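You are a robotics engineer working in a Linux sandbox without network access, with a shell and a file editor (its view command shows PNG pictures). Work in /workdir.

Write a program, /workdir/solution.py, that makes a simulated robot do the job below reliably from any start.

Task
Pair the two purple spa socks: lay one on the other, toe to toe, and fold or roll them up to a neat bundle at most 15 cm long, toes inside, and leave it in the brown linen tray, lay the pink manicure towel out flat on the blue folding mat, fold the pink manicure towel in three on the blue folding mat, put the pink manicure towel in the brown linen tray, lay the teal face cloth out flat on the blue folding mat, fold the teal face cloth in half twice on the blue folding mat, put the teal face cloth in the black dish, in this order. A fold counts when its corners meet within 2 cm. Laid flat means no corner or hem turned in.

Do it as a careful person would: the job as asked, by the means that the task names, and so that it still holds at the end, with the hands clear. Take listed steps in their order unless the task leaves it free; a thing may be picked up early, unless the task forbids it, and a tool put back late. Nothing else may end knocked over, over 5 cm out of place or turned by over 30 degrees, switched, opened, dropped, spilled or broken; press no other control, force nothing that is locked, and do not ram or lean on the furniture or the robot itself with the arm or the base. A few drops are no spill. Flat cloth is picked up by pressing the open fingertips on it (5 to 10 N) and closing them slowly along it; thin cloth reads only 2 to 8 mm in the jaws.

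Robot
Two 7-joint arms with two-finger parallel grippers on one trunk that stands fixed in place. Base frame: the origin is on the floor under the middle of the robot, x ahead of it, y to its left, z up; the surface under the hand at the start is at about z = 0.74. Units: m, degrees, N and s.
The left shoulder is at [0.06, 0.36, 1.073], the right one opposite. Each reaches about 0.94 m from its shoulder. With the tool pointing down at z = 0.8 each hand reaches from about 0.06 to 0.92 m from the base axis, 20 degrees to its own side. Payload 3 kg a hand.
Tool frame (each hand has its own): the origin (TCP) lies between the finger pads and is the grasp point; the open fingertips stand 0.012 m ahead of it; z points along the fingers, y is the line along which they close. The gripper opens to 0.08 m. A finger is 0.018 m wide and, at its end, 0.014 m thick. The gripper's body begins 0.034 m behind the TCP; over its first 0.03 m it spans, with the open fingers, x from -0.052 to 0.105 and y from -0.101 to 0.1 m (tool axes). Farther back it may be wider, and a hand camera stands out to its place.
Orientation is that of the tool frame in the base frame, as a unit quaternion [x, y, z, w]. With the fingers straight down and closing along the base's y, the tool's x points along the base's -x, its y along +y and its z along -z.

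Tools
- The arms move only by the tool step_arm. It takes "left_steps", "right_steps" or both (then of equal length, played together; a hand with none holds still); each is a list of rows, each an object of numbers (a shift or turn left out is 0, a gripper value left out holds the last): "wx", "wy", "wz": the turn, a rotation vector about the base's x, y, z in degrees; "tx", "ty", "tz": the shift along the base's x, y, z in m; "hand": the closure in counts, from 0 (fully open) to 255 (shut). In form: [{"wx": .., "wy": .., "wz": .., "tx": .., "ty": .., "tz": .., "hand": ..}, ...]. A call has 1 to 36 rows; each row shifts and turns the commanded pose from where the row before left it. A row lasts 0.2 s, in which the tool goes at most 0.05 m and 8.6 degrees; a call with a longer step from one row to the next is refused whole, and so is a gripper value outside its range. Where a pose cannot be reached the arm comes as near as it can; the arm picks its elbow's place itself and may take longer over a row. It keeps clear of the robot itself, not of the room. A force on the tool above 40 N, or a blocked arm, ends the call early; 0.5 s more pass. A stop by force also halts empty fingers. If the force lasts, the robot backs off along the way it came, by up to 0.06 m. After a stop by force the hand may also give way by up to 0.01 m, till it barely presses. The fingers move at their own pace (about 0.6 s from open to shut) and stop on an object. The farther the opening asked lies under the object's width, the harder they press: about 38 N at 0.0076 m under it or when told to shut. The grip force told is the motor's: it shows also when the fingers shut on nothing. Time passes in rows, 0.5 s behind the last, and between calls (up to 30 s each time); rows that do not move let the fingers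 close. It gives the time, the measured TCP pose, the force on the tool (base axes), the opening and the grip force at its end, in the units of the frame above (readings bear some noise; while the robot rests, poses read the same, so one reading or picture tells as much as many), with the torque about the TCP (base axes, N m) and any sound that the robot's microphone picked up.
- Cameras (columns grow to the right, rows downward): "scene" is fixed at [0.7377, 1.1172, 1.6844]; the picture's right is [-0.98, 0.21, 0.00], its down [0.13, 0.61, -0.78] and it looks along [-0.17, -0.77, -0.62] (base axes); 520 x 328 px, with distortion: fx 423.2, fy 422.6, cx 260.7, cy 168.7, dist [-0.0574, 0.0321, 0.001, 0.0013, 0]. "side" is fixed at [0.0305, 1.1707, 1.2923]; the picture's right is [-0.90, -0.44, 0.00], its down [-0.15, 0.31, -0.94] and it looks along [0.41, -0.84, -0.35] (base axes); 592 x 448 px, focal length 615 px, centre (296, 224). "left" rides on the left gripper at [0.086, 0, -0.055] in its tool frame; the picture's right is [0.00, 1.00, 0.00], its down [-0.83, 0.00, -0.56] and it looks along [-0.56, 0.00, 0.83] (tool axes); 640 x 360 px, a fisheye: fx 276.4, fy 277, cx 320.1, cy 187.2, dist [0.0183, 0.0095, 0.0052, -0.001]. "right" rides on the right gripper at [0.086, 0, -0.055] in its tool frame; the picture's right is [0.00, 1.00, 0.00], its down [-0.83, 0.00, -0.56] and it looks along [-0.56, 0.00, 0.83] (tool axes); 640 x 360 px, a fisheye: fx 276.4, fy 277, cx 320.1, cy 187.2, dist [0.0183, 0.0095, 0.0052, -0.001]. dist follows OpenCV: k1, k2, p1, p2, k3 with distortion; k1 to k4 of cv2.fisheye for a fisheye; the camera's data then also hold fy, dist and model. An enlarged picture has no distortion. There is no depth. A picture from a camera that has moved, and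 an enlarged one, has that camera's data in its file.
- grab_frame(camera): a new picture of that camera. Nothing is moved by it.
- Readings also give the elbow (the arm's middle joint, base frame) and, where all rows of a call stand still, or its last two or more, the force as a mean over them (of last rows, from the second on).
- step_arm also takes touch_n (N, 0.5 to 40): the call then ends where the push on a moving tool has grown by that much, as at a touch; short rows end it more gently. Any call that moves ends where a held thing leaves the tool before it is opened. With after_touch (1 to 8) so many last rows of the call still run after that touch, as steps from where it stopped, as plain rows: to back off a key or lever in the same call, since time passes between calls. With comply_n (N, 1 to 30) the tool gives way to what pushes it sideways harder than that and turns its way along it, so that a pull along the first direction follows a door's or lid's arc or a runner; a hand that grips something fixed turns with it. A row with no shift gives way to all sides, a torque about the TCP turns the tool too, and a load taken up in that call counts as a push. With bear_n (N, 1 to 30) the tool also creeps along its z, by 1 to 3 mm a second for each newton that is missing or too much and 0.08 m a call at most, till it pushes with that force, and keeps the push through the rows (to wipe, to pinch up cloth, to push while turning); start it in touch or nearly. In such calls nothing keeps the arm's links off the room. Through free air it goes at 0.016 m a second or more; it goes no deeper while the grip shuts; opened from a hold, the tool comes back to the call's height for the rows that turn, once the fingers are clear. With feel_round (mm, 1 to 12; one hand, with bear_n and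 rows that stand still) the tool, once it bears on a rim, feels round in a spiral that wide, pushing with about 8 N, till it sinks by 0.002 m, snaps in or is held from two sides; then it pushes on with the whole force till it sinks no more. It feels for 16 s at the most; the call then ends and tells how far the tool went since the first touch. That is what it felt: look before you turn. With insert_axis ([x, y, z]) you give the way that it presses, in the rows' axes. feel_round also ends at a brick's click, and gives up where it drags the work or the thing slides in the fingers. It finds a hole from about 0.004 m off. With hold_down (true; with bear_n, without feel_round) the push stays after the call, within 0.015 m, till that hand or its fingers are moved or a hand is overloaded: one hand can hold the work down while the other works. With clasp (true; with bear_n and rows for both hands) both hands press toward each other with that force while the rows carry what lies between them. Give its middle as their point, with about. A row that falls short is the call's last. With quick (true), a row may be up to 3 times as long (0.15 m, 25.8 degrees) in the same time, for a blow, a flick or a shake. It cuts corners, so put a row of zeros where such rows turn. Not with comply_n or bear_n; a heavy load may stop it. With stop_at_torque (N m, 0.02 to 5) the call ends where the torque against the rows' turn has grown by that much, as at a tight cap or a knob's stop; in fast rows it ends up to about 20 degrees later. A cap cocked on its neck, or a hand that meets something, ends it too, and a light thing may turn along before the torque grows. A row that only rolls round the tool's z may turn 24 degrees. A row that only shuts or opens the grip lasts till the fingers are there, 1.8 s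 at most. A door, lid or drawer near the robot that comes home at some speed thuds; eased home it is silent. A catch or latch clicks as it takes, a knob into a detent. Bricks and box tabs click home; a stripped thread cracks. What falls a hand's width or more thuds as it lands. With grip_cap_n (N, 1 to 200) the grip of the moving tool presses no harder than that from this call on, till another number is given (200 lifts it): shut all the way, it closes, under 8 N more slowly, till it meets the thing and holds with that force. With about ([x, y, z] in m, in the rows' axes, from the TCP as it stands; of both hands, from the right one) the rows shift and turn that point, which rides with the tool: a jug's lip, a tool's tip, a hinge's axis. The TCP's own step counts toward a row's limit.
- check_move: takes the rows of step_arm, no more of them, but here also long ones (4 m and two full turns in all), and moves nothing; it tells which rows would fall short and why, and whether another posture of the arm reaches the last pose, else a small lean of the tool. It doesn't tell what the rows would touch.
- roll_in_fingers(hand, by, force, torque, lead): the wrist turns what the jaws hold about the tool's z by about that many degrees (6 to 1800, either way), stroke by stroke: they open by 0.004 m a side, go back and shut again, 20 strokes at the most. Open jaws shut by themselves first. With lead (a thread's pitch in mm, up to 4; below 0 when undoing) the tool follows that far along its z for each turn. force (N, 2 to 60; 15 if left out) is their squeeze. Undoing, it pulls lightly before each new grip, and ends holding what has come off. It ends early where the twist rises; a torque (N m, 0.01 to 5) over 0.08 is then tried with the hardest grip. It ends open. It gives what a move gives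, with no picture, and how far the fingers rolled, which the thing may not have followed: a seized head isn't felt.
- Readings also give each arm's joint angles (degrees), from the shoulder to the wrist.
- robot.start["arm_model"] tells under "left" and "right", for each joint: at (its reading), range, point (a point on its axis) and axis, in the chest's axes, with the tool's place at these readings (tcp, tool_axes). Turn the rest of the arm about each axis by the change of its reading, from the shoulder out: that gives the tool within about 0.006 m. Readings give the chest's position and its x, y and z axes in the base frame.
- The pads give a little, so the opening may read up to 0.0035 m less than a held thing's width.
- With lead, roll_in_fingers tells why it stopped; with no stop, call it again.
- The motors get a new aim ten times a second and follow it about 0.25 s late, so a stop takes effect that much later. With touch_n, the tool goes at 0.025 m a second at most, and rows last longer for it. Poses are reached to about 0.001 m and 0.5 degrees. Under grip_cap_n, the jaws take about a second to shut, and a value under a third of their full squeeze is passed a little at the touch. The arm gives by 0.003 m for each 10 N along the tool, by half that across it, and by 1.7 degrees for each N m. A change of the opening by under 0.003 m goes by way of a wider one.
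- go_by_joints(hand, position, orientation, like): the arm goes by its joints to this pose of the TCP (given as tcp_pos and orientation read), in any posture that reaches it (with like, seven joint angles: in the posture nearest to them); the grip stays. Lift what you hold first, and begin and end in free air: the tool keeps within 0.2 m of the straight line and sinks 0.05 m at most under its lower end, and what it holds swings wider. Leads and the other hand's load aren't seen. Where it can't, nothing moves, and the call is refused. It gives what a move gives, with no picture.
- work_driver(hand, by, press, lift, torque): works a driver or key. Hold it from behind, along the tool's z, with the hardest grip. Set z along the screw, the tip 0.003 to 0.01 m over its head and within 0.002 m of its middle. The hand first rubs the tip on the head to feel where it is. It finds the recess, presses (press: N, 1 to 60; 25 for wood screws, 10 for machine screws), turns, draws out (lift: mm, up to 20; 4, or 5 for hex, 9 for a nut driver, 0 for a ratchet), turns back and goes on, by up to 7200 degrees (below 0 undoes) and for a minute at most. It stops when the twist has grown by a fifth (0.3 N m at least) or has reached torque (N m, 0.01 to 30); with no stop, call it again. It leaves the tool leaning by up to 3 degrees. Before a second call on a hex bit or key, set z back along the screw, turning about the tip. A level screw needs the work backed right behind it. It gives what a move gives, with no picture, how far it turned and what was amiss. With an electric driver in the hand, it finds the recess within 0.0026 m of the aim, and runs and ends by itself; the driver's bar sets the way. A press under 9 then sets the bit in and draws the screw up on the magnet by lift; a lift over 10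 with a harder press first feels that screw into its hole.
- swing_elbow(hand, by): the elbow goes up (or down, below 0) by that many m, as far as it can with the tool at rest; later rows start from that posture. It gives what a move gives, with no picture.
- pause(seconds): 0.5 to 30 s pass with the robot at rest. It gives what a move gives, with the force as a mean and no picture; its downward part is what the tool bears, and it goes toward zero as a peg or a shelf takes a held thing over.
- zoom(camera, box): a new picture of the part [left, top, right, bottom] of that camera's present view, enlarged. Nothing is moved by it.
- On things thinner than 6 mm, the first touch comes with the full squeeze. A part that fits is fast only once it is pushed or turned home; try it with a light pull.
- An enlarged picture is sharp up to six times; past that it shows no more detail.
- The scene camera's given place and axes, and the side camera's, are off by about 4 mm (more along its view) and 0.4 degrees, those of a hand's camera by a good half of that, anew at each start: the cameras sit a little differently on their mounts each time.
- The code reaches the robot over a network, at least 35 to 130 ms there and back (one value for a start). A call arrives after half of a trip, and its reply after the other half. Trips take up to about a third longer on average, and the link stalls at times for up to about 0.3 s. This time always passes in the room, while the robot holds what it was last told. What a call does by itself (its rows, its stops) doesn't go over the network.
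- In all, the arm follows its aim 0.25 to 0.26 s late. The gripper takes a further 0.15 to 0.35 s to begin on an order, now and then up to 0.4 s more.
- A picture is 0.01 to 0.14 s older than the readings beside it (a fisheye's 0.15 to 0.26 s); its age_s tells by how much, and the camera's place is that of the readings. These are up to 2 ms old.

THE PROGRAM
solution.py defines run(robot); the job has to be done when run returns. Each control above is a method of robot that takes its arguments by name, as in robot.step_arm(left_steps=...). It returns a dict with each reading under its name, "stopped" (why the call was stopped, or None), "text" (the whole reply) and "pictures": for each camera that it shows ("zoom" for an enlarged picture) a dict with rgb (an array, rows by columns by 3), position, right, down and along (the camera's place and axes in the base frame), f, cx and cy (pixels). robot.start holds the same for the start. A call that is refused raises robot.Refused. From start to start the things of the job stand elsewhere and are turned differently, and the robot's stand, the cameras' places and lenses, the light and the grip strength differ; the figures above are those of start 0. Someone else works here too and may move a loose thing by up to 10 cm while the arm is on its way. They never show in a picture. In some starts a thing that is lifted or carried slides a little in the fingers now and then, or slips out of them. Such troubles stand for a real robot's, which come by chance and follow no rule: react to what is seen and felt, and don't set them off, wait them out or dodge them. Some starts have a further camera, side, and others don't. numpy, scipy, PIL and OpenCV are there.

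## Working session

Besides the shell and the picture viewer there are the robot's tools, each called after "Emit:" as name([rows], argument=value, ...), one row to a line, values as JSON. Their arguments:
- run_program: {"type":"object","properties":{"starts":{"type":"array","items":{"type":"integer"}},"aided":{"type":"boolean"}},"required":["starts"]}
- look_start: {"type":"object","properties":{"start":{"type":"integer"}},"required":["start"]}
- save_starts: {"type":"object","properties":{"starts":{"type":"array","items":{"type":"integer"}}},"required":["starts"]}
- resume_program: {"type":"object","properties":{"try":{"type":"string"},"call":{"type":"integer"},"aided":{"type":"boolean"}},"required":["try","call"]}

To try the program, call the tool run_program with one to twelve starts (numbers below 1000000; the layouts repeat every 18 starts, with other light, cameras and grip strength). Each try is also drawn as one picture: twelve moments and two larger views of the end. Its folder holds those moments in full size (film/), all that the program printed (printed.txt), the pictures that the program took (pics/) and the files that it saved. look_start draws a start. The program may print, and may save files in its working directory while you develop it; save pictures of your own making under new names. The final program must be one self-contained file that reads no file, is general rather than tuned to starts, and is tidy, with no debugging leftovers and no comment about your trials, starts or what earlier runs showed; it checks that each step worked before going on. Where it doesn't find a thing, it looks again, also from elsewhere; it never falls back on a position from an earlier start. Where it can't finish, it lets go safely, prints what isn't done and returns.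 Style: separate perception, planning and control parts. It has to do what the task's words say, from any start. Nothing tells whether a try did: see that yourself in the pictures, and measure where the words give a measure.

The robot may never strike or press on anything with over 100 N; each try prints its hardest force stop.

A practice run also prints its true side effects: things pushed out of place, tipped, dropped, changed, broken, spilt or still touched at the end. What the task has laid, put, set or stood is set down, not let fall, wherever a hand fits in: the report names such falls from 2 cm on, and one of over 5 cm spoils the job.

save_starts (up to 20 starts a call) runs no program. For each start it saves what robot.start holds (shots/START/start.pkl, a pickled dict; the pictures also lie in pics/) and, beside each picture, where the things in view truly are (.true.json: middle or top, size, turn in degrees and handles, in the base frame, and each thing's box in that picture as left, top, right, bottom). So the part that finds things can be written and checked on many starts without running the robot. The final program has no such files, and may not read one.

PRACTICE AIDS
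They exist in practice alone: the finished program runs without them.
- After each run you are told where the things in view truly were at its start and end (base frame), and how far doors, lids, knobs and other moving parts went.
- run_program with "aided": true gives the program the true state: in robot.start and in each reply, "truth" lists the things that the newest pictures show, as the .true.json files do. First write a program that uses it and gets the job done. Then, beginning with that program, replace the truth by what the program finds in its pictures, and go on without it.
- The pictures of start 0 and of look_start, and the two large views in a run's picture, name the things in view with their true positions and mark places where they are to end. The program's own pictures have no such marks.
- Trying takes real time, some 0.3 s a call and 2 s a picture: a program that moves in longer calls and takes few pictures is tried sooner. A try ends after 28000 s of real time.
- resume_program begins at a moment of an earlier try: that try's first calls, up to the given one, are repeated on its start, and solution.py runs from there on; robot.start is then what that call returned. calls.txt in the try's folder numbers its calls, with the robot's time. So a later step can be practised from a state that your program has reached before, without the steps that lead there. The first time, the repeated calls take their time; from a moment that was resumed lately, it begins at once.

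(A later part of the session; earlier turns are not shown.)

```bash
cd /workdir/dev && cat p2_planning.py
```

```text
# ======================================================================== planning

ROW_TIME = 0.2
LONGEST_STRETCH = 0.695
SHORTEST_STRETCH = 0.235
TRAVEL_Z = 0.87             # the hands pass over everything on the table at this height
LAYER = 0.0035              # one thickness of cloth
YAW_MIDDLE = {"left": -75.0, "right": 75.0}     # the middle of each wrist's range


@dataclass(frozen=True, eq=False)
class Pose:
    """A hand's place. Yaw is where its back faces (the camera is on the opposite side) and
    the jaws close across that; pitch swings the fingers that way and roll to the left of it."""
    position: np.ndarray
    yaw: float = 0.0
    pitch: float = 0.0
    roll: float = 0.0

    @property
    def rotation(self):
        return (Rotation.from_euler("ZYX", [self.yaw, -self.pitch, self.roll], degrees=True)
                * Rotation.from_quat([0, 1, 0, 0]))

    @staticmethod
    def of(position, rotation, hand):
        yaw, pitch, roll = (rotation * Rotation.from_quat([0, 1, 0, 0])).as_euler("ZYX", degrees=True)
        return Pose(position, wrap(yaw, YAW_MIDDLE[hand]), -pitch, roll)

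    def shifted(self, by):
        return replace(self, position=self.position + by)

    def raised(self, by):
        return self.shifted([0, 0, by])

    def at_height(self, z):
        return replace(self, position=at(self.position, z))

    def moved_to(self, xy, z=None):
        return replace(self, position=at(xy, self.position[2] if z is None else z))

    def as_vector(self):
        return np.r_[self.position, self.yaw, self.pitch, self.roll]

    def towards(self, other, share):
        v = self.as_vector() + share * (other.as_vector() - self.as_vector())
        return Pose(v[:3], *v[3:])


def interpolate(paths, step, turn=8.2):
    """Cut the hands' paths into equally many rows that keep to the step limits."""
    count = max(len(path) for path in paths.values())
    ways = {hand: np.array([p.as_vector() for p in path + path[-1:] * (count - len(path))])
            for hand, path in paths.items()}
    effort = np.full(count - 1, 1e-6)
    for way in ways.values():
        legs = np.diff(way, axis=0)
        effort = np.maximum.reduce([effort, np.linalg.norm(legs[:, :3], axis=1) / step,
                                    np.linalg.norm(legs[:, 3:], axis=1) / turn])
    run = np.r_[0, np.cumsum(effort)]
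    marks = np.linspace(0, run[-1], int(np.ceil(run[-1])) + 1)[1:]
    return {hand: [Pose(v[:3], *v[3:]) for v in np.array([np.interp(marks, run, column) for column in way.T]).T]
            for hand, way in ways.items()}


def rest_pose(hand):
    return Pose(np.array([0.40, 0.46 * SIDE[hand], 1.08]), -30 * SIDE[hand])


def stretch(hand, pose):
    """How far the wrist has to be from the shoulder for this pose."""
    along = pose.rotation.apply([0, 0, 1])
    flange = pose.position - 0.207 * along - SHOULDER[hand]
    axial = flange @ along
    return float(np.hypot(axial, np.linalg.norm(flange - axial * along) - 0.088))


def within_reach(hand, pose, most_roll=14.0):
    """The pose, with the fingers leaning away from the shoulder as far as it takes to reach it."""
    away = direction(heading(pose.position - SHOULDER[hand]) - pose.yaw)
    most_roll = max(most_roll, abs(pose.roll)) if pose.position[2] < TRAVEL_Z else 30.0
    for lean in range(0, 36, 2):
        leaning = replace(pose, pitch=pose.pitch + lean * away[0],
                          roll=float(np.clip(pose.roll + lean * away[1], -most_roll, most_roll)))
        if stretch(hand, leaning) <= LONGEST_STRETCH:
            break
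    return leaning


def airborne(hand, pose):
    """The pose within reach, and moved out from the shoulder if the elbow cannot bend enough for it."""
    away = at(unit((pose.position - SHOULDER[hand])[:2]), 0)
    while stretch(hand, pose) < SHORTEST_STRETCH:
        pose = pose.shifted(0.005 * away)
    return within_reach(hand, pose)


def view_poses(hand, target, height, baseline=0.10):
    """Two poses side by side from which a hand's camera looks down on a place past its fingers."""
    for back in np.arange(0, 0.5, 0.02):
        tilted = Pose(np.zeros(3), 0.0, np.degrees(np.arctan2(back, height)) - 22)
        camera = at(target - np.array([back, 0]), TABLE_Z + height) - tilted.rotation.apply(CAMERA_IN_TOOL)
        poses = [replace(tilted, position=camera + [0, y * SIDE[hand], 0]) for y in (baseline, 0)]
        if all(stretch(hand, pose) <= LONGEST_STRETCH for pose in poses):
            break
    return poses


def nearer_hand(xy):
    return "left" if xy[1] > 0 else "right"


def yaw_for_closing(hand, closing, near=None):
    """The yaw nearest the wrist's middle, or a given yaw, at which the jaws close along a direction."""
    return wrap(heading(closing) + 90, 0.5 * YAW_MIDDLE[hand] if near is None else near, 180)


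@dataclass(frozen=True)
class Grip:
    """Where to pinch. The inner finger stays at point while the outer one, which starts an opening
    away in the direction outward, gathers the cloth against it. Scoop leans the outer finger lower."""
    point: np.ndarray
    outward: np.ndarray
    height: float
    opening: float
    scoop: float = 0.0

    def pose(self, hand, yaw, pitch=0.0):
        roll = -self.scoop * np.sign(perp(direction(yaw)) @ self.outward)
        place = at(self.point + self.outward * self.opening / 2, self.height + FINGERTIP + 0.006)
        return within_reach(hand, Pose(place, yaw, pitch, roll), 4.0)


def corner_grip(cloth, corner, outward, opening):
    """The grip nearest a corner that has cloth all the way from the inner finger to the outer one."""
    steps = np.arange(-0.09, 0.091, 0.002)
    offsets = np.array(np.meshgrid(steps, steps)).reshape(2, -1).T
    middles = corner.on_map + offsets[np.argsort(np.linalg.norm(offsets, axis=1))]
    spots = [outward * a + perp(outward) * b
             for a in (-opening / 2 - 0.009, 0, opening / 2 - 0.008) for b in (-0.009, 0.009)]
    middle = middles[np.argmax(sum(cloth.shape.grid.sample(cloth.shape.mask, middles + spot) for spot in spots))]
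    heights = [cloth.height_near(middle + outward * a * (opening / 2 + 0.007)) for a in (-1, 0, 1)]
    point = cloth.true_place(middle, np.median(heights)) - outward * opening / 2
    return Grip(point, outward, max(np.median(heights), MAT_Z + LAYER), opening)


def trail(end, way, hang, surface, drag=0.02):
    """Places of a hand that lays a hanging cloth down so that it trails behind, moving that way."""
    return [at(end - way * (hang + drag + 0.02), surface + hang + 0.04),
            at(end - way * (hang + drag - 0.035), surface + hang - 0.03),
            at(end - way * (0.02 + drag), surface + 0.04),
            at(end, surface + FINGERTIP + 0.009)]


def fold_arc(start, end):
    """Poses that carry an edge up and over, low enough not to drag the part that stays."""
    width = dist(start.position, end.position)
    return [start.towards(end, share).raised(rise * width)
            for share, rise in ((0.06, 0.09), (0.25, 0.23), (0.5, 0.33), (0.75, 0.25), (0.94, 0.09), (1.0, 0.0))]


def outward_lean(yaw, span):
    """How far two hands that stand back to back must lean apart to keep the arms clear."""
    return max(22 * min(1.0, abs(yaw + 90) / 60), float(np.interp(span, [0.03, 0.08, 0.14], [35, 20, 0])))


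def hand_pair(middle, span, yaw, lean):
    """Both hands back to back; yaw is the heading from the left hand to the right one."""
    half = at(direction(yaw), 0) * span / 2
    return {"left": within_reach("left", Pose(middle - half, yaw, lean)),
            "right": within_reach("right", Pose(middle + half, yaw + 180, lean))}


def pair_options(first, second):
    """The ways to share two grips between the hands, as grips and poses, the easier way first."""
    options = []
    for left, right in ((first, second), (second, first)):
        yaw = wrap(heading(right.point - left.point), -90)
        if abs(yaw + 90) < 128:
            lean = outward_lean(yaw, dist(left.point, right.point))
            poses = {"left": left.pose("left", yaw, lean), "right": right.pose("right", yaw + 180, lean)}
            effort = max(abs(stretch(hand, Pose(p.position, p.yaw, lean)) - 0.45) for hand, p in poses.items())
            options.append((effort + abs(yaw + 90) / 300, {"left": left, "right": right}, poses))
    return [option[1:] for option in sorted(options, key=lambda option: option[0])]


def by_hand(stages):
    """A list of poses for both hands as a path for each."""
    return {hand: [stage[hand] for stage in stages] for hand in stages[0]}


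@dataclass(frozen=True)
class Linen:
    name: str
    colour: str
    length: float
    width: float

    @property
    def diagonal(self):
        return float(np.hypot(self.length, self.width))


TOWEL = Linen("pink manicure towel", "pink", 0.38, 0.25)
FACE_CLOTH = Linen("teal face cloth", "teal", 0.25, 0.25)


def rate_hems(shape, corners, linen):
    """Pairs of corners with the chance that they lie on one hem, the best first."""
    cells = shape.grid.to_world(np.argwhere(shape.mask)[::50, ::-1])
    rated = []
    for i, a in enumerate(corners):
        for b in corners[:i]:
            span = b.point - a.point
            length = np.linalg.norm(span)
            if not 0.115 < length < linen.length + 0.02:
                continue
            aim_a, aim_b = (np.exp(-(min(abs(turn_between(edge, towards)) for edge in corner.edges) / 16) ** 2)
                            for corner, towards in ((a, span), (b, -span)))
            both = a.likeness * b.likeness * (0.4 + 0.3 * aim_a + 0.3 * aim_b)
            one = max(a.likeness * aim_a, b.likeness * aim_b) * min(1.0, length / linen.width) ** 2
            straight = aim_a * aim_b * min(1.0, length / linen.width) ** 2
            one_sided = np.clip(abs(np.mean(cross(span, cells - a.on_map) > 0) - 0.5) / 0.3 - 0.5, 0.05, 1)
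            rated.append(((both + 0.22 * one + 0.03 * straight) * one_sided, a, b))
    return sorted(rated, key=lambda hem: -hem[0])
```

```bash
cd /workdir/dev && cat p3_control.py && cat devlib.py
```

```text
# ======================================================================== control

MOST_ROWS = 36


class Arms:
    """Moves the two hands through poses and works their grippers."""

    def __init__(self, robot):
        self.robot = robot
        self.state = dict(robot.start)
        self.lenses = {hand: robot.start.get("pictures", {}).get(hand) or self.wide_picture(hand) for hand in HANDS}
        _D["arms"] = self  # DEV

    def position(self, hand):
        return np.array(self.state[hand + "_tcp_pos"], float)

    def rotation(self, hand):
        return Rotation.from_quat(self.state[hand + "_orientation"])

    def opening(self, hand):
        return self.state[hand + "_opening"]

    def push(self, hand):
        return self.state[hand + "_wrist_force"][2]

    def holds(self, hand):
        return 0.0009 < self.opening(hand) < 0.05

    def pose(self, hand):
        """The pose that the arm is told to hold: where it is, less what it gives under a push."""
        give = 0.0003 * self.push(hand) if self.push(hand) > 2.5 else 0.0
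        return Pose.of(self.position(hand) - [0, 0, give], self.rotation(hand), hand)

    def _step(self, rows, **options):
        reply = self.robot.step_arm(**{hand + "_steps": r for hand, r in rows.items()}, **options)
        self.state.update(reply)
        if reply["stopped"]: note("stopped:", reply["stopped"][:130])  # DEV
        return not reply["stopped"]

    def _from_here(self, paths):
        return {hand: [self.pose(hand)] + (path if isinstance(path, list) else [path]) for hand, path in paths.items()}

    def can_follow(self, paths):
        """Whether the arms would get through these poses."""
        paths = self._from_here(paths)
        rows = {hand + "_steps": rows_along([paths[hand][0]] + track, 180)
                for hand, track in interpolate(paths, 0.12, 30).items()}
        try:
            reply = self.robot.check_move(**rows)
        except self.robot.Refused as e:
            note("check refused", e)  # DEV
            return False
        if "every row" not in reply["text"]: note("check", reply["text"][:200])  # DEV
        return not any("would fall short" in key for key in reply)

    def move(self, paths, speed=0.24, opening=None, settle=0, **options):
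        """Take each hand through its poses, in step with the other; True if all arrive."""
        paths = self._from_here(paths)
        rows = {hand: rows_along([paths[hand][0]] + track) + [{}] * settle
                for hand, track in interpolate(paths, speed * ROW_TIME).items()}
        for hand, width in (opening or {}).items():
            rows[hand][0]["hand"] = closure(width)
        for first in range(0, len(next(iter(rows.values()))), MOST_ROWS):
            if not self._step({hand: r[first:first + MOST_ROWS] for hand, r in rows.items()}, **options):
                return False

        def arrived():
            return all(dist(self.position(hand), path[-1].position) < 0.008 for hand, path in paths.items())

        if not arrived():
            self._step({hand: [{}] * 2 for hand in paths})
            note("lag", {h: (self.position(h) - p[-1].position).round(3) for h, p in paths.items()}, {h: (p[-1].as_vector().round(2), round(stretch(h, p[-1]), 3)) for h, p in paths.items()})  # DEV
        return arrived()

    def route(self, poses):
        """Paths over the things on the table to these poses; a hand with none goes to rest."""
        crowded = dist(self.position("left")[:2], self.position("right")[:2]) < 0.38
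        paths = {}
        for hand in HANDS:
            here, there = self.pose(hand), poses.get(hand) or rest_pose(hand)
            stops = [pose.at_height(max(pose.position[2], TRAVEL_Z)) for pose in (here, there)]
            if crowded:
                stops.insert(1, stops[0].shifted([0, 0.13 * SIDE[hand], 0.03]))
            paths[hand] = [airborne(hand, pose) for pose in stops] + [there]
        return paths

    def travel(self, poses, opening=None, settle=0):
        """Go to these poses with empty hands; if the arms get stuck, try again from rest."""
        if self.move(self.route(poses), opening=opening, settle=settle):
            return True
        self.withdraw()
        return self.move(self.route(poses), opening=opening, settle=settle)

    def withdraw(self):
        """Bring the hands to rest one at a time, by the joints where the straight way is barred."""
        for hand in HANDS + HANDS:
            rest = rest_pose(hand)
            if dist(self.position(hand), rest.position) < 0.01:
                continue
            path = {hand: self.route({})[hand]}
            if self.can_follow(path) and self.move(path):
                continue
            self.lift([hand], max(TRAVEL_Z - self.position(hand)[2], 0.01))
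            try:
                self.state.update(self.robot.go_by_joints(hand=hand, position=rest.position.tolist(),
                                                          orientation=rest.rotation.as_quat().tolist()))
                note("by joints", hand, self.state[hand + "_joint angles"])  # DEV
            except self.robot.Refused as e:
                note("joints refused", hand, str(e)[:200])  # DEV
                continue

    def lift(self, hands, by, **options):
        return self.move({hand: airborne(hand, self.pose(hand).raised(by)) for hand in hands}, **options)

    def work_jaws(self, openings, shifts, rows, **options):
        """Open or close the jaws evenly while the hands shift."""
        steps = {}
        for hand, opening in openings.items():
            shift = dict(zip(("tx", "ty", "tz"), map(float, np.asarray(shifts[hand]) / rows)))
            steps[hand] = [dict(shift, hand=closure(o)) for o in np.linspace(self.opening(hand), opening, rows + 1)[1:]]
        return self._step(steps, **options)

    def press(self, hands, force):
        """Creep down till the fingertips bear on what lies under them."""
        for rows in (6, 5, 5, 5):
            self._step({hand: [{}] * rows for hand in hands}, bear_n=force)
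            if all(self.push(hand) > 0.6 * force for hand in hands):
                return True
        return False

    def pinch(self, grips, force=7.0):
        """Press the open fingertips on the cloth and sweep the outer ones up to the inner ones."""
        self.press(grips, force)
        rows = int(max(grip.opening for grip in grips.values()) / 0.008)
        for _ in range(3):
            shifts = {hand: at(-grip.outward * max(self.opening(hand) - 0.004, 0.002) / 2, 0) for hand, grip in grips.items()}
            if self.work_jaws(dict.fromkeys(grips, 0.0), shifts, rows, bear_n=force):
                break
            rows = 2
        if any(self.state[hand + "_grip_force"] < 15 for hand in grips):
            self._step({hand: [{}] * 2 for hand in grips})
        note("pinch", {h: (round(float(self.position(h)[2]), 4), self.opening(h), self.state[h + "_grip_force"], self.push(h)) for h in grips})  # DEV
        return all(self.holds(hand) for hand in grips)

    def pull_taut(self, widest):
        """Draw the two hands apart till the cloth between them is taut; True if it came taut."""
        apart = unit(self.position("left") - self.position("right"))
        count = int(np.clip((widest - self.span()) / 0.006, 1, MOST_ROWS - 1))
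        rows = {hand: [dict(zip(("tx", "ty", "tz"), map(float, apart * step * SIDE[hand])))
                       for step in [0.003] * count + [-0.004]] for hand in HANDS}
        return not self._step(rows, touch_n=3.0, after_touch=1)

    def span(self):
        return dist(self.position("left"), self.position("right"))

    def wide_picture(self, camera):
        return self.robot.grab_frame(camera=camera)["pictures"][camera]

    def close_picture(self, hand, points):
        """An enlarged picture from a hand's camera that takes in these points."""
        position, rotation = self.position(hand), self.rotation(hand)
        axes = rotation.apply(CAMERA_AXES_IN_TOOL)
        lens = dict(self.lenses[hand], position=position + rotation.apply(CAMERA_IN_TOOL),
                    right=axes[0], down=axes[1], along=axes[2])
        u, v = project(lens, points)
        rows, cols = lens["rgb"].shape[:2]
        box = [int(np.clip(u.min(), 0, cols - 40)), int(np.clip(v.min(), 0, rows - 40)),
               int(np.clip(u.max(), 40, cols)), int(np.clip(v.max(), 40, rows))]
        return self.robot.zoom(camera=hand, box=box)["pictures"]["zoom"]

    def look(self, colour, middle, half, stereo=True, z=MAT_Z + 0.004):
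        """Look down on a part of the table, from two places if heights are wanted."""
        hand = nearer_hand(middle + [0, 0.08 if colour != "teal" else 0])
        grid = Grid(middle, np.array(half), 0.001)
        border = grid.points(z)[::20, ::20].reshape(-1, 3)
        poses = view_poses(hand, middle, float(np.clip(max(half[0] / 0.46, half[1] / 0.7), 0.28, 0.5)))
        pictures = []
        for pose in poses if stereo else poses[1:]:
            self.travel({hand: pose}, opening={hand: FULL_OPENING}, settle=3)
            pictures.insert(0, self.close_picture(hand, border))
        dump(colour, (pictures, middle, half, z))  # DEV
        return see_cloths(pictures, grid, z, colour)


def closure(opening):
    return int(round(255 * np.clip(1 - opening / FULL_OPENING, 0, 1)))


def rows_along(poses, most_turn=8.55):
    """The shifts and turns that lead from each pose to the next."""
    rows = []
    for before, after in zip(poses, poses[1:]):
        step = np.r_[after.position - before.position, (after.rotation * before.rotation.inv()).as_rotvec(degrees=True)]
        step[3:] *= min(1.0, most_turn / (np.linalg.norm(step[3:]) + 1e-9))
        rows.append(dict(zip(("tx", "ty", "tz", "wx", "wy", "wz"), map(float, step))))
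    return rows


import os, time, pickle, traceback
_D={'n':0,'arms':None,'t0':time.time()}
def note(*a):
    ar=_D['arms']
    with open('log.txt','a') as f:
        print('[%.0f|%.0fs]'%(ar.state['clock'] if ar else 0,time.time()-_D['t0']),*a,file=f)
def keep(tag,rgb):
    _D['n']+=1; cv2.imwrite('m%03d_%s.png'%(_D['n'],tag),np.ascontiguousarray(rgb[...,::-1])); note('pic',_D['n'],tag)
def dump(tag,obj):
    _D['d']=_D.get('d',0)+1
    pickle.dump(obj,open('d%03d_%s.pkl'%(_D['d'],tag),'wb'))
def startno():
    import re
    return int(re.findall(r'start(\d+)',os.getcwd())[-1])
def spy(cam,P,rad,tag=None):
    ar=_D['arms']; P=np.array(P,float)
    if cam in HANDS:
        pts=P+rad*np.vstack([np.eye(3),-np.eye(3)]); keep(tag or cam,ar.close_picture(cam,pts)['rgb']); return
    if cam not in _D: _D[cam]=ar.wide_picture(cam)
    c=_D[cam]; u,v=project(c,P); a=c['f']*rad/dist(P,c['position']); H,W=c['rgb'].shape[:2]
    try: keep(tag or cam,ar.robot.zoom(camera=cam,box=[int(max(0,u-a)),int(max(0,v-a)),int(min(W,u+a)),int(min(H,v+a))])['pictures']['zoom']['rgb'])
    except Exception as e: note('spy failed',e)
def truth(name):
    return [t for t in (_D['arms'].state.get('truth') or []) if name in t['name']]
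np.set_printoptions(precision=4,suppress=True,linewidth=200)
def heat(h,lo,hi):
    im=cv2.applyColorMap(np.uint8(np.clip((np.nan_to_num(h,nan=lo)-lo)/(hi-lo),0,1)*255),cv2.COLORMAP_TURBO)[...,::-1].copy(); im[np.isnan(h)]=0; return im
def draw_cloth(cloth,corners=(),marks=()):
    im=cloth.rgb.copy(); g=cloth.shape.grid
    for c in corners:
        p=tuple(int(v) for v in g.to_cell(c.point)); cv2.circle(im,p,3,(255,255,0),1)
        cv2.putText(im,'%d/%d/%d'%(100*c.likeness,c.angle,1000*(c.height-MAT_Z)),(p[0]-25,p[1]-6),0,0.42,(255,255,255),1)
    for m in marks: cv2.circle(im,tuple(int(v) for v in g.to_cell(m[:2])),7,(0,255,0),2)
    h=cv2.resize(heat(cloth.heights,0.74,0.78),None,fx=1/3,fy=1/3,interpolation=cv2.INTER_AREA); im[:h.shape[0],:h.shape[1]][h.any(2)]=h[h.any(2)]
    return im
def ticket():
    import fcntl
    with open('/workdir/dev/ticket','r+') as f:
        fcntl.flock(f,fcntl.LOCK_EX); n=int(f.read() or 0); f.seek(0); f.write(str(n+1)); return n
```

```bash
cd /workdir/dev && cat e9.py && cat r9.py
```

```text
X,Y=np.array([1.,0]),np.array([0.,1])
def hover(poses): return {h:airborne(h,p.raised(0.06)) for h,p in poses.items()}
def take(arms,grips,poses,tag=None,force=7.0):
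    hands=list(poses); op={h:g.opening for h,g in grips.items()}
    if not arms.travel(hover(poses),opening=op): return False
    if not arms.move(poses): return False
    if arms.pinch(grips,force): return True
    let_go(arms,hands); return False
def let_go(arms,hands,w=0.04):
    arms.work_jaws(dict.fromkeys(hands,w),dict.fromkeys(hands,[0,0,0.004]),2); arms.lift(hands,0.06)
def smooth_off(arms,hands,way,w,press=True):
    if press: arms._step({h:[{}]*3 for h in hands},bear_n=3.0)
    arms.work_jaws(dict.fromkeys(hands,w),dict.fromkeys(hands,at(way*(w/2-0.003),0)),4)
    arms.lift(hands,0.06)
def air_off(arms,hands,way,w=0.06,go=0.045):
    arms.work_jaws(dict.fromkeys(hands,w),dict.fromkeys(hands,at(way*go,0)),5)
    arms.move({h:[arms.pose(h).shifted(at(way*0.004,0.002))] for h in hands},settle=1); arms.lift(hands,0.05)
def flip_off(arms,hands,way,w,style):
    if style=='plain': arms.work_jaws(dict.fromkeys(hands,w),dict.fromkeys(hands,[0,0,0.003]),3); arms.lift(hands,0.06)
    else:
        arms.work_jaws(dict.fromkeys(hands,0.05),dict.fromkeys(hands,at(way*0.015,0.003)),3)
        arms.move({h:[arms.pose(h).shifted(at(way*d,z)) for d,z in ((0.008,0.012),(0.045,0.018),(0.05,0.07))] for h in hands},speed=0.1)
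# ---------------- socks
def shift_end(arms,tip,out,other,tip2,out2,h,over,w):
    hand='left'; s0=w-0.005
    g=Grip(tip-out*s0,out,TABLE_Z+0.003,w,3); yaw=yaw_for_closing(hand,out); P=g.pose(hand,yaw)
    if not take(arms,{hand:g},{hand:P},'sock'): return False
    S=arms.pose(hand); E=Pose(at(tip2-out2*s0,TABLE_Z+FINGERTIP+0.011),yaw+turn_between(out,out2)); L=dist(g.point,other)
    r=min(0.99,(L-h+0.025)/L)
    def way(P,k,z,s,o=0):
        q=S.towards(E,s).moved_to(other+(P.position[:2]-other)*k-Y*o,TABLE_Z+FINGERTIP+z)
        return airborne(hand,q) if z>0.05 else q
    if over: path=[way(S,r,h,0.3),way(E,r,h,1,over*0.8),way(E,0.84,0.08,1,over),way(E,0.96,0.035,1,over*0.35),E]
    else: path=[way(S,r,h,0),way(E,r,h,1),E]
    arms.move({hand:path},speed=0.16)
    smooth_off(arms,[hand],out2,w+0.005); return True
def fold1(arms,hand,g,target,out2,top,style,tag='fold'):
    yaw=yaw_for_closing(hand,g.outward); P=g.pose(hand,yaw)
    if not take(arms,{hand:g},{hand:P},tag): return False
    now=arms.pose(hand)
    E=Pose(at(target,top+FINGERTIP+0.004),yaw+turn_between(g.outward,-out2),0,0)
    arms.move({hand:fold_arc(now,E)},speed=0.14); note('folded',arms.opening(hand),arms.push(hand))
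    flip_off(arms,[hand],out2,0.05,style); return True
def two_hand_sock(arms,A,B,V):
    w=0.05; s0=w-0.005
    G={'right':Grip(A.toe-A.foot*s0,A.foot,TABLE_Z+0.003,w,3),'left':Grip(A.cuff-A.leg*s0,A.leg,TABLE_Z+0.003,w,3)}
    P={'right':G['right'].pose('right',yaw_for_closing('right',A.foot,70),15),'left':G['left'].pose('left',yaw_for_closing('left',A.leg,-60))}
    note('two',{h:(p.as_vector(),stretch(h,p)) for h,p in P.items()})
    r=arms.route(hover(P))
    if not arms.can_follow({h:r[h]+[P[h]] for h in HANDS}): return False
    if not take(arms,G,P): return False
    S={h:arms.pose(h) for h in HANDS}; d=at(B.heel-A.heel,0); o=V['over']; z=V['h']
    def st(dy,dz,inn): return {h:S[h].shifted(d*(dy is not None)+[inn*(1 if h=='right' else -1),-(dy or 0),dz]) for h in HANDS}
    stages=[st(None,z,0.004),st(o,z,0.004),st(o*0.6,0.05,0.002),st(o*0.2,0.022,0),st(0,0.009,0)]
    note('follow',arms.can_follow(by_hand(stages)))
    arms.move(by_hand(stages[:2]),speed=0.16,settle=2); spy('scene',(arms.position('left')+arms.position('right'))/2,0.25,'hang')
    arms.move(by_hand(stages[2:]),speed=0.12)
    arms._step({h:[{}]*3 for h in HANDS},bear_n=3.0)
    arms.work_jaws(dict.fromkeys(HANDS,w+0.005),{h:at(G[h].outward*w/2,0) for h in HANDS},4); arms.lift(HANDS,0.06); return True
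def socks(arms,mat,tray,V):
    here=mat+[0.04,0.41]
    def see(tag,stereo=False):
        c=arms.look('purple',here,(0.22,0.2),stereo,0.742)[0]; keep(tag,draw_cloth(c,[],[B.toe,B.cuff,B.heel])); note(tag,c.shape.area/B.shape.area); return c
    L=arms.look('purple',here,(0.22,0.2),False,0.742); B,A=sorted([fit_sock(c.shape) for c in L],key=lambda s:s.heel[1])
    if V['how']=='two' and two_hand_sock(arms,A,B,V): pass
    elif V['how']=='slide':
        P=Pose(at(A.heel,TABLE_Z+FINGERTIP+0.009),-90)
        arms.travel(hover({'left':P}),opening={'left':0.06}); arms.move({'left':P}); arms.press(['left'],3.0)
        arms.move({'left':arms.pose('left').shifted(at((B.heel-A.heel)*0.35,0))},speed=0.04,bear_n=3.0); arms.lift(['left'],0.06); see('step1')
        P=P.shifted(at((B.heel-A.heel)*0.35,0))
        arms.travel(hover({'left':P}),opening={'left':0.06}); arms.move({'left':P}); arms.press(['left'],3.0)
        arms.move({'left':arms.pose('left').shifted(at((B.heel-A.heel)*0.65,0))},speed=0.04,bear_n=3.0); arms.lift(['left'],0.06)
    else:
        shift_end(arms,A.cuff,A.leg,A.toe,B.cuff,B.leg,V['h1'],V['o1'],0.045)
        c=see('step1')
        rest=c.shape.mask&~cv2.dilate(B.shape.mask,disc(4)); r=blobs(rest,c.shape.grid,0.0005)[0]
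        pts=r.grid.to_world(np.argwhere(r.mask)[:,::-1]); far=pts[np.argmax(np.linalg.norm(pts-B.cuff,axis=1))]
        d=np.linalg.norm(pts-far,axis=1); foot=unit(pts[(d>0.04)&(d<0.06)].mean(0)-pts[(d>0.08)&(d<0.10)].mean(0)); m=pts[(d>0.04)&(d<0.06)].mean(0); toe=m+foot*((pts-m)@foot).max()
        note('toe',toe,foot,A.toe,A.foot)
        if not foot@A.foot>0.7: foot=A.foot
        shift_end(arms,toe,foot,B.cuff,B.toe,B.foot,V['h'],V['over'],0.052)
    c=see('pair',True)
    if c.shape.area>1.25*B.shape.area: return
    p=B; w=0.06
    g=Grip(p.toe-p.foot*(w-0.003),p.foot,TABLE_Z+0.006,w,3)
    if not fold1(arms,'left',g,p.heel+p.leg*(dist(g.point,p.heel)-0.03),p.leg,TABLE_Z+0.01,'sweep'): return
    c=arms.look('purple',p.heel+p.leg*0.08,(0.16,0.14),True)[0]; keep('half',draw_cloth(c))
    run=(c.shape.outline-p.heel)@p.leg; lo,hi=run.min(),run.max(); note('half',lo,hi)
    w=0.06; g=Grip(p.heel+p.leg*(lo+w),-p.leg,TABLE_Z+0.015,w,3)
    tg=p.heel+p.leg*(hi-w+0.005)
    if not fold1(arms,'left',g,tg,p.leg,max(c.height_near(tg),TABLE_Z+0.012)+0.010,'sweep'): return
    c=arms.look('purple',p.heel+p.leg*0.12,(0.14,0.14),True,0.755)[0]; keep('bundle',draw_cloth(c)); note('bundle',c.shape.length,c.shape.width,np.nanpercentile(c.heights,[10,50,95]))
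    spy('scene',at(c.shape.centre,0.76),0.1,'bundle_s')
# ---------------- linen
def unfurl(arms,linen,cloth,corner,mat):
    hand='left' if corner.point[1]>mat[1]-0.06 or (corner.point[0]<0.6 and corner.point[1]>-0.2) else 'right'; sg=SIDE[hand]
    g=corner_grip(cloth,corner,-corner.inward,0.06); g=replace(g,point=g.point+corner.inward*0.012); way=-sg*Y
    turn=turn_between(g.outward,way)+np.random.uniform(-30,30)
    yaw=yaw_for_closing(hand,g.outward,YAW_MIDDLE[hand]*0.8-turn/2); P=g.pose(hand,yaw)
    if not take(arms,{hand:g},{hand:P}): return False
    hang=linen.diagonal-0.06
    path=[within_reach(hand,Pose(p,yaw+turn)) for p in trail(mat+way*min(hang/2-0.02,0.16),way,hang,MAT_Z,0.03)]
    arms.move({hand:[airborne(hand,P.at_height(1.02)),airborne(hand,path[0])]},settle=1)
    arms.move({hand:path[1:-1]+[path[-1].raised(0.015)]},speed=0.2); note('unfurled',arms.opening(hand),yaw,turn)
    air_off(arms,[hand],way); return True
def take_two(arms,G,tag=None,onward=None):
    for grips,poses in pair_options(*G):
        r=arms.route(hover(poses))
        if all(0.2<stretch(h,p)<0.70 for h,p in poses.items()) and arms.can_follow({h:r[h]+[poses[h]]+(onward(h,grips[h],poses[h]) if onward else []) for h in HANDS}): break
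    else: note('no option'); return None
    return (grips,poses) if take(arms,grips,poses,tag) else None
def spread(arms,linen,cloth,a,b,mat,V,rel):
    u=unit(b.point-a.point); out=-perp(u)*np.sign(perp(u)@(cloth.shape.middle-a.point)); w=V['w']
    got=take_two(arms,[corner_grip(cloth,c,out,w) for c in (a,b)])
    if not got: return None
    grips,poses=got
    yaw0=poses['left'].yaw; span=arms.span(); lean=outward_lean(yaw0,span); cur=(poses['left'].position+poses['right'].position)[:2]/2
    side=np.sign(perp(direction(yaw0))@out)
    mid=at(cur+(mat+[0.03,0]-cur)*0.7,0.94)
    up=[{h:airborne(h,arms.pose(h).raised(0.06)) for h in HANDS},hand_pair(mid,span-0.004,yaw0+np.clip(-90-yaw0,-30,30),lean)]
    ok=arms.move(by_hand(up))
    taut=arms.pull_taut(linen.length-0.005); span=arms.span(); note('taut',ok,taut,round(span,3))
    short=linen.length>linen.width and span<linen.width
    size=linen.length if short else linen.width; hang=size-w+0.008
    if linen.length==linen.width: yaws=sorted((-180,-90,0),key=lambda y:abs(y-yaw0)-100*(y==-90))
    elif short: yaws=sorted((-180,0),key=lambda y:abs(y-yaw0))+[-90]
    else: yaws=[-90]
    y1=wrap(heading(arms.position('right')-arms.position('left')),-90); m0=(arms.position('left')+arms.position('right'))/2
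    for yaw in yaws:
        way=perp(direction(yaw))*side; T=trail(mat+way*(hang-size/2),way,hang,MAT_Z,0.03)
        if rel[0]=='air': T[-1]=T[-1]-at(way*0.015,0.009-rel[1]); T[-2]=T[-2]+at(-way*0.01,rel[1]*0.6)
        stages=[hand_pair(p,span-0.003,yaw,max(lean,outward_lean(yaw,span))) for p in T]
        if rel[0]=='air': stages[-1]={h:replace(p,roll=p.roll+rel[2]*np.sign(perp(direction(p.yaw))@way)) for h,p in stages[-1].items()}
        swing=[hand_pair(m0+(T[0]-m0)*s,span-0.006,y1+(yaw-y1)*s,max(lean,outward_lean(y1+(yaw-y1)*s,span))) for s in (0.2,0.4,0.6,0.8)]
        if arms.can_follow(by_hand(swing+stages+[{h:p.shifted(at(way*0.045,0)) for h,p in stages[-1].items()}])): break
    arms.move(by_hand(swing+stages[:1]),settle=1)
    arms.move(by_hand(stages[1:]),speed=0.16); note('laid',rel,round(yaw0),yaw,way.round(),[(arms.opening(h),arms.push(h)) for h in HANDS])
    if rel[0]=='air': air_off(arms,HANDS,way)
    else: smooth_off(arms,HANDS,way,w+0.005)
    return way
def stroke(arms,o,way):
    a,b,c,d=o.facing(way); u=unit(b-a); inn=unit(d-a+c-b)
    G=[Grip(p+inn*0.05,-inn,MAT_Z+LAYER,0.02) for p in (a+u*0.03,b-u*0.03)]
    for grips,poses in pair_options(*G):
        r=arms.route(hover(poses))
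        if arms.can_follow({h:r[h]+[poses[h],poses[h].shifted(at(-inn*0.04,0))] for h in HANDS}): break
    else: return
    arms.travel(hover(poses),opening=dict.fromkeys(HANDS,0.02)); arms.move(poses); arms.press(HANDS,3.0)
    arms.move({h:arms.pose(h).shifted(at(-inn*0.04,0)) for h in HANDS},speed=0.04,bear_n=3.0); note('stroked',[arms.state[h+'_wrist_force'] for h in HANDS]); arms.lift(HANDS,0.06)
def watch(arms,colour,c,half):
    for _ in range(3):
        L=arms.look(colour,c,half)
        if L and L[0].whole: return L[0]
        if L: c=L[0].shape.centre; note('cut off',c)
        half=(min(half[0]+0.03,0.23),half[1]+0.03)
    return L[0] if L else None
RELS=[('press',),('air',0.018,0),('air',0.035,0),('air',0.028,18)]
def flatten(arms,linen,mat,V,rounds=13):
    c=V['c'][linen.colour]; half=(0.16,0.18); n=0; way=None; stroked=False; areas=[]
    for it in range(rounds+1):
        cl=watch(arms,linen.colour,c,half)
        C=find_corners(cl); o=fit_outline(cl.shape); top=np.nanpercentile(cl.heights,[50,95,99.5]); share=cl.shape.area/(linen.length*linen.width); areas.append(share)
        note('shape',o.sides.round(3),'stray %.4f area %.2f'%(o.stray,share),top.round(3))
        heap=cl.shape.centre[0]>mat[0]+0.17
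        along=abs(cl.shape.axis[1])>0.95 or linen.length==linen.width
        flat=o.stray<0.008 and share>0.975 and along and top[2]<0.760
        if flat and (n>=3 or it>=9): keep('flat',draw_cloth(cl,C)); return cl,o
        if it==rounds: keep('end',draw_cloth(cl,C)); return (cl,o) if share>0.93 else (None,None)
        if not flat and share>0.88 and o.stray<0.03 and way is not None and not stroked:
            keep('stroke',draw_cloth(cl,C)); stroke(arms,o,-way); stroked=True; continue
        H=sorted(rate_hems(cl.shape,C,linen),key=lambda h:-h[0]*np.random.uniform(0.8,1.2)); way=None
        stuck=len(areas)>3 and share<0.8 and max(areas[-3:])<areas[-4]+0.03 and it%2
        if H and H[0][0]>0.04 and not stuck and max(H[0][1].point[0],H[0][2].point[0])<0.76:
            keep('two%d'%(100*H[0][0]),draw_cloth(cl,C,[H[0][1].on_map,H[0][2].on_map])); n+=share>0.8; stroked=False
            way=spread(arms,linen,cl,H[0][1],H[0][2],mat,V,RELS[(V['k']+it)%4]); ok=way is not None
        else:
            k=max(C,key=lambda t:t.likeness+0.2*(t.angle<110)+0.2*np.random.rand()-4*max(0,t.point[0]-0.74))
            keep('one',draw_cloth(cl,C,[k.on_map])); ok=unfurl(arms,linen,cl,k,mat)
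        if ok or not heap: c,half=mat,(0.2,0.27)
def fold_side(arms,cloth,o,way,reach,layers,V,two,w):
    a,b,c,d=o.facing(way); s0=w-0.005; u=unit(b-a)
    inn=unit(d-a+c-b); top=MAT_Z+layers*LAYER
    ends=[(a+u*0.016,d+u*0.016),(b-u*0.016,c-u*0.016)] if two else [((a+b)/2,(c+d)/2)]
    G=[Grip(p+inn*s0,-inn,top+0.008*(layers-1),w,3) for p,_ in ends]
    def target(g):
        p,q=min(ends,key=lambda e:dist(e[0],g.point)); t=p+unit(q-p)*(reach(dist(p,q))-s0)
        return at(t,max(cloth.height_near(t),top)+layers*LAYER+FINGERTIP+0.006)
    def onward(h,g,P): return [within_reach(h,q) for q in fold_arc(P,Pose(target(g),P.yaw,outward_lean(P.yaw if h=='left' else P.yaw-180,dist(a,b)-0.03) if two else 0))]
    if two:
        got=take_two(arms,G,'fold',onward)
        if not got: return False
        grips,poses=got
    else:
        h=nearer_hand((a+b+c+d)/4); grips={h:G[0]}; poses={h:G[0].pose(h,yaw_for_closing(h,inn))}
        if not take(arms,grips,poses,'fold'): return False
    arms.move({h:onward(h,grips[h],arms.pose(h)) for h in grips},speed=0.12); note('folded',[(arms.opening(h),arms.push(h)) for h in grips])
    flip_off(arms,list(grips),inn,w,'sweep'); return True
def seen(arms,linen,c,half,tag):
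    cl=watch(arms,linen.colour,c,half); o=fit_outline(cl.shape); keep(tag,draw_cloth(cl)); note(tag,o.facing(Y).ravel().round(3),o.sides.round(3),round(o.stray,4),np.nanpercentile(cl.heights,[5,50,95,99.5]).round(3)); return cl,o
def fold_linen(arms,linen,mat,cl,o,V):
    w=V['fw']; note('flat',o.facing(Y).ravel().round(3))
    if linen is TOWEL: steps=[(Y,lambda L:L*2/3-0.005,1,True,w),(-Y,lambda L:L-0.003,1,True,w)]
    else: steps=[(Y,lambda L:L,1,True,w),(X,lambda L:L+0.005,2,V['two'],w+0.005)]
    for way,reach,layers,two,w in steps:
        for _ in range(3):
            ok=fold_side(arms,cl,o,way,reach,layers,V,two,w)
            cl,o=seen(arms,linen,o.middle,(0.16,0.22 if linen is TOWEL else 0.16),'fold' if ok else 'missed')
            if ok: break
            two=linen is TOWEL or layers==1
    return cl,o
def stow(arms,linen,cl,o,goal,gyaw,V):
    way=V['by']; hand='right'
    a,b,c,d=o.facing(way); inn=unit(d-a+c-b); size=(d-a+c-b)@inn/2; w=V['cw']; s0=w-0.006; hang=size-s0
    g=Grip((a+b)/2+inn*s0,-inn,MAT_Z+0.022,w,3)
    way2=direction(wrap(gyaw,V['to'],90)); turn=turn_between(-inn,way2)
    yaw=yaw_for_closing(hand,inn,50-turn/2); P=g.pose(hand,yaw)
    if not take(arms,{hand:g},{hand:P},'carry'): return
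    S=arms.pose(hand); floor=0.744+0.012
    if V['lift']:
        end=goal+way2*(hang-size/2-0.012); z=MAT_Z+FINGERTIP+V['lift']; p=S.position[:2]+inn*V['lift']*0.35; tail=p+inn*0.14; path=[S.moved_to(p,z)]
        for q in np.linspace(p,end-way2*0.07,12)[1:]:
            tail=q+unit(tail-q)*0.14; path.append(Pose(at(q,z),yaw+turn_between(-inn,q-tail)))
        arms.move({hand:path[:7]},speed=0.1); spy('scene',arms.position(hand)-[0,-0.08,0.04],0.2,'carried'); note('carried',arms.opening(hand))
        arms.move({hand:path[7:]+[Pose(at(end,floor+FINGERTIP+0.022),yaw+turn)]},speed=0.1)
    else:
        T=[within_reach(hand,Pose(p,yaw+turn)) for p in trail(goal+way2*(hang-size/2-0.005),way2,hang,floor,0.0)]; T[-1]=T[-1].raised(0.012); T[-2]=T[-2].raised(0.005)
        z=0.775+hang+0.055
        arms.move({hand:[S.moved_to(S.position[:2]+inn*hang*0.8,z),within_reach(hand,T[0].at_height(z))]},speed=0.15,settle=2)
        spy('scene',arms.position(hand)-[0,0,0.08],0.18,'carried'); dump('over',arms.wide_picture(hand)); note('carried',arms.opening(hand))
        arms.move({hand:T},speed=0.08)
    note('down',arms.push(hand))
    air_off(arms,[hand],way2,0.05,0.02)
    seen(arms,linen,goal,(0.17,0.17),'stowed'); spy('scene',at(goal,0.76),0.17,'stowed_s')
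def setup(robot):
    arms=Arms(robot); import json
    T=json.load(open('/workdir/shots/%d/pics/000_scene.true.json'%(startno()%18)))['things']
    f=lambda n:np.array([t.get('top',t.get('centre')) for t in T if n in t['name']][0][:2])
    yaw=lambda n:[t['yaw'] for t in T if n in t['name']][0]
    return arms,f('mat'),f('tray'),f('dish'),{'c':{'pink':f('pink'),'teal':f('teal')},'dishyaw':yaw('dish'),'trayyaw':yaw('tray')}
STARTS=[0,1,2,3,4,7,8,9,12,13,16,17]
def run(robot):
    arms,mat,tray,dish,V=setup(robot); s=STARTS.index(startno()); k=s//2; linen=(TOWEL,FACE_CLOTH)[s%2]
    try:
        V.update(k=k,w=(0.05,0.06)[k%2],fw=(0.05,0.055)[k//3],two=k%2==0,cw=0.06)
        if linen is TOWEL:
            V.update(by=(-X,X,-X,X,-X,X)[k],lift=(0.07,0.07,0.12,0.12,0,0)[k]); V['to']=-90 if V['lift'] else heading(V['by'])
            goal=tray+(V['by']*0.06 if V['lift'] else Y*0.06)
        else: V.update(by=X if k<4 else -X,lift=0,to=0 if k<4 else 180); goal=dish
        note({k:v for k,v in V.items() if k!='c'})
        cl,o=flatten(arms,linen,mat,V)
        if cl is not None:
            cl,o=fold_linen(arms,linen,mat,cl,o,V)
            stow(arms,linen,cl,o,goal,V['trayyaw'] if linen is TOWEL else V['dishyaw'],V)
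    except Exception: note(traceback.format_exc())
    try:
        S={0:('one',.15,.07,.15,.07),1:('one',.15,.12,.15,.12),2:('one',.22,.07,.22,.07),4:('one',.22,.12,.22,.12),7:('one',.035,0,.035,0),8:('one',.05,0,.22,.10),9:('slide',0,0,0,0),13:('one',.09,.08,.09,.08),
           3:('two',.18,.1,.13,.10),12:('two',.18,.1,.13,.06),17:('two',.18,.1,.10,.10),16:('two',.18,.1,.16,.10)}[startno()]
        V=dict(zip(('how','h1','o1','h','over'),S)); note('SOCKS',V)
        socks(arms,mat,tray,V)
    except Exception: note(traceback.format_exc())
```

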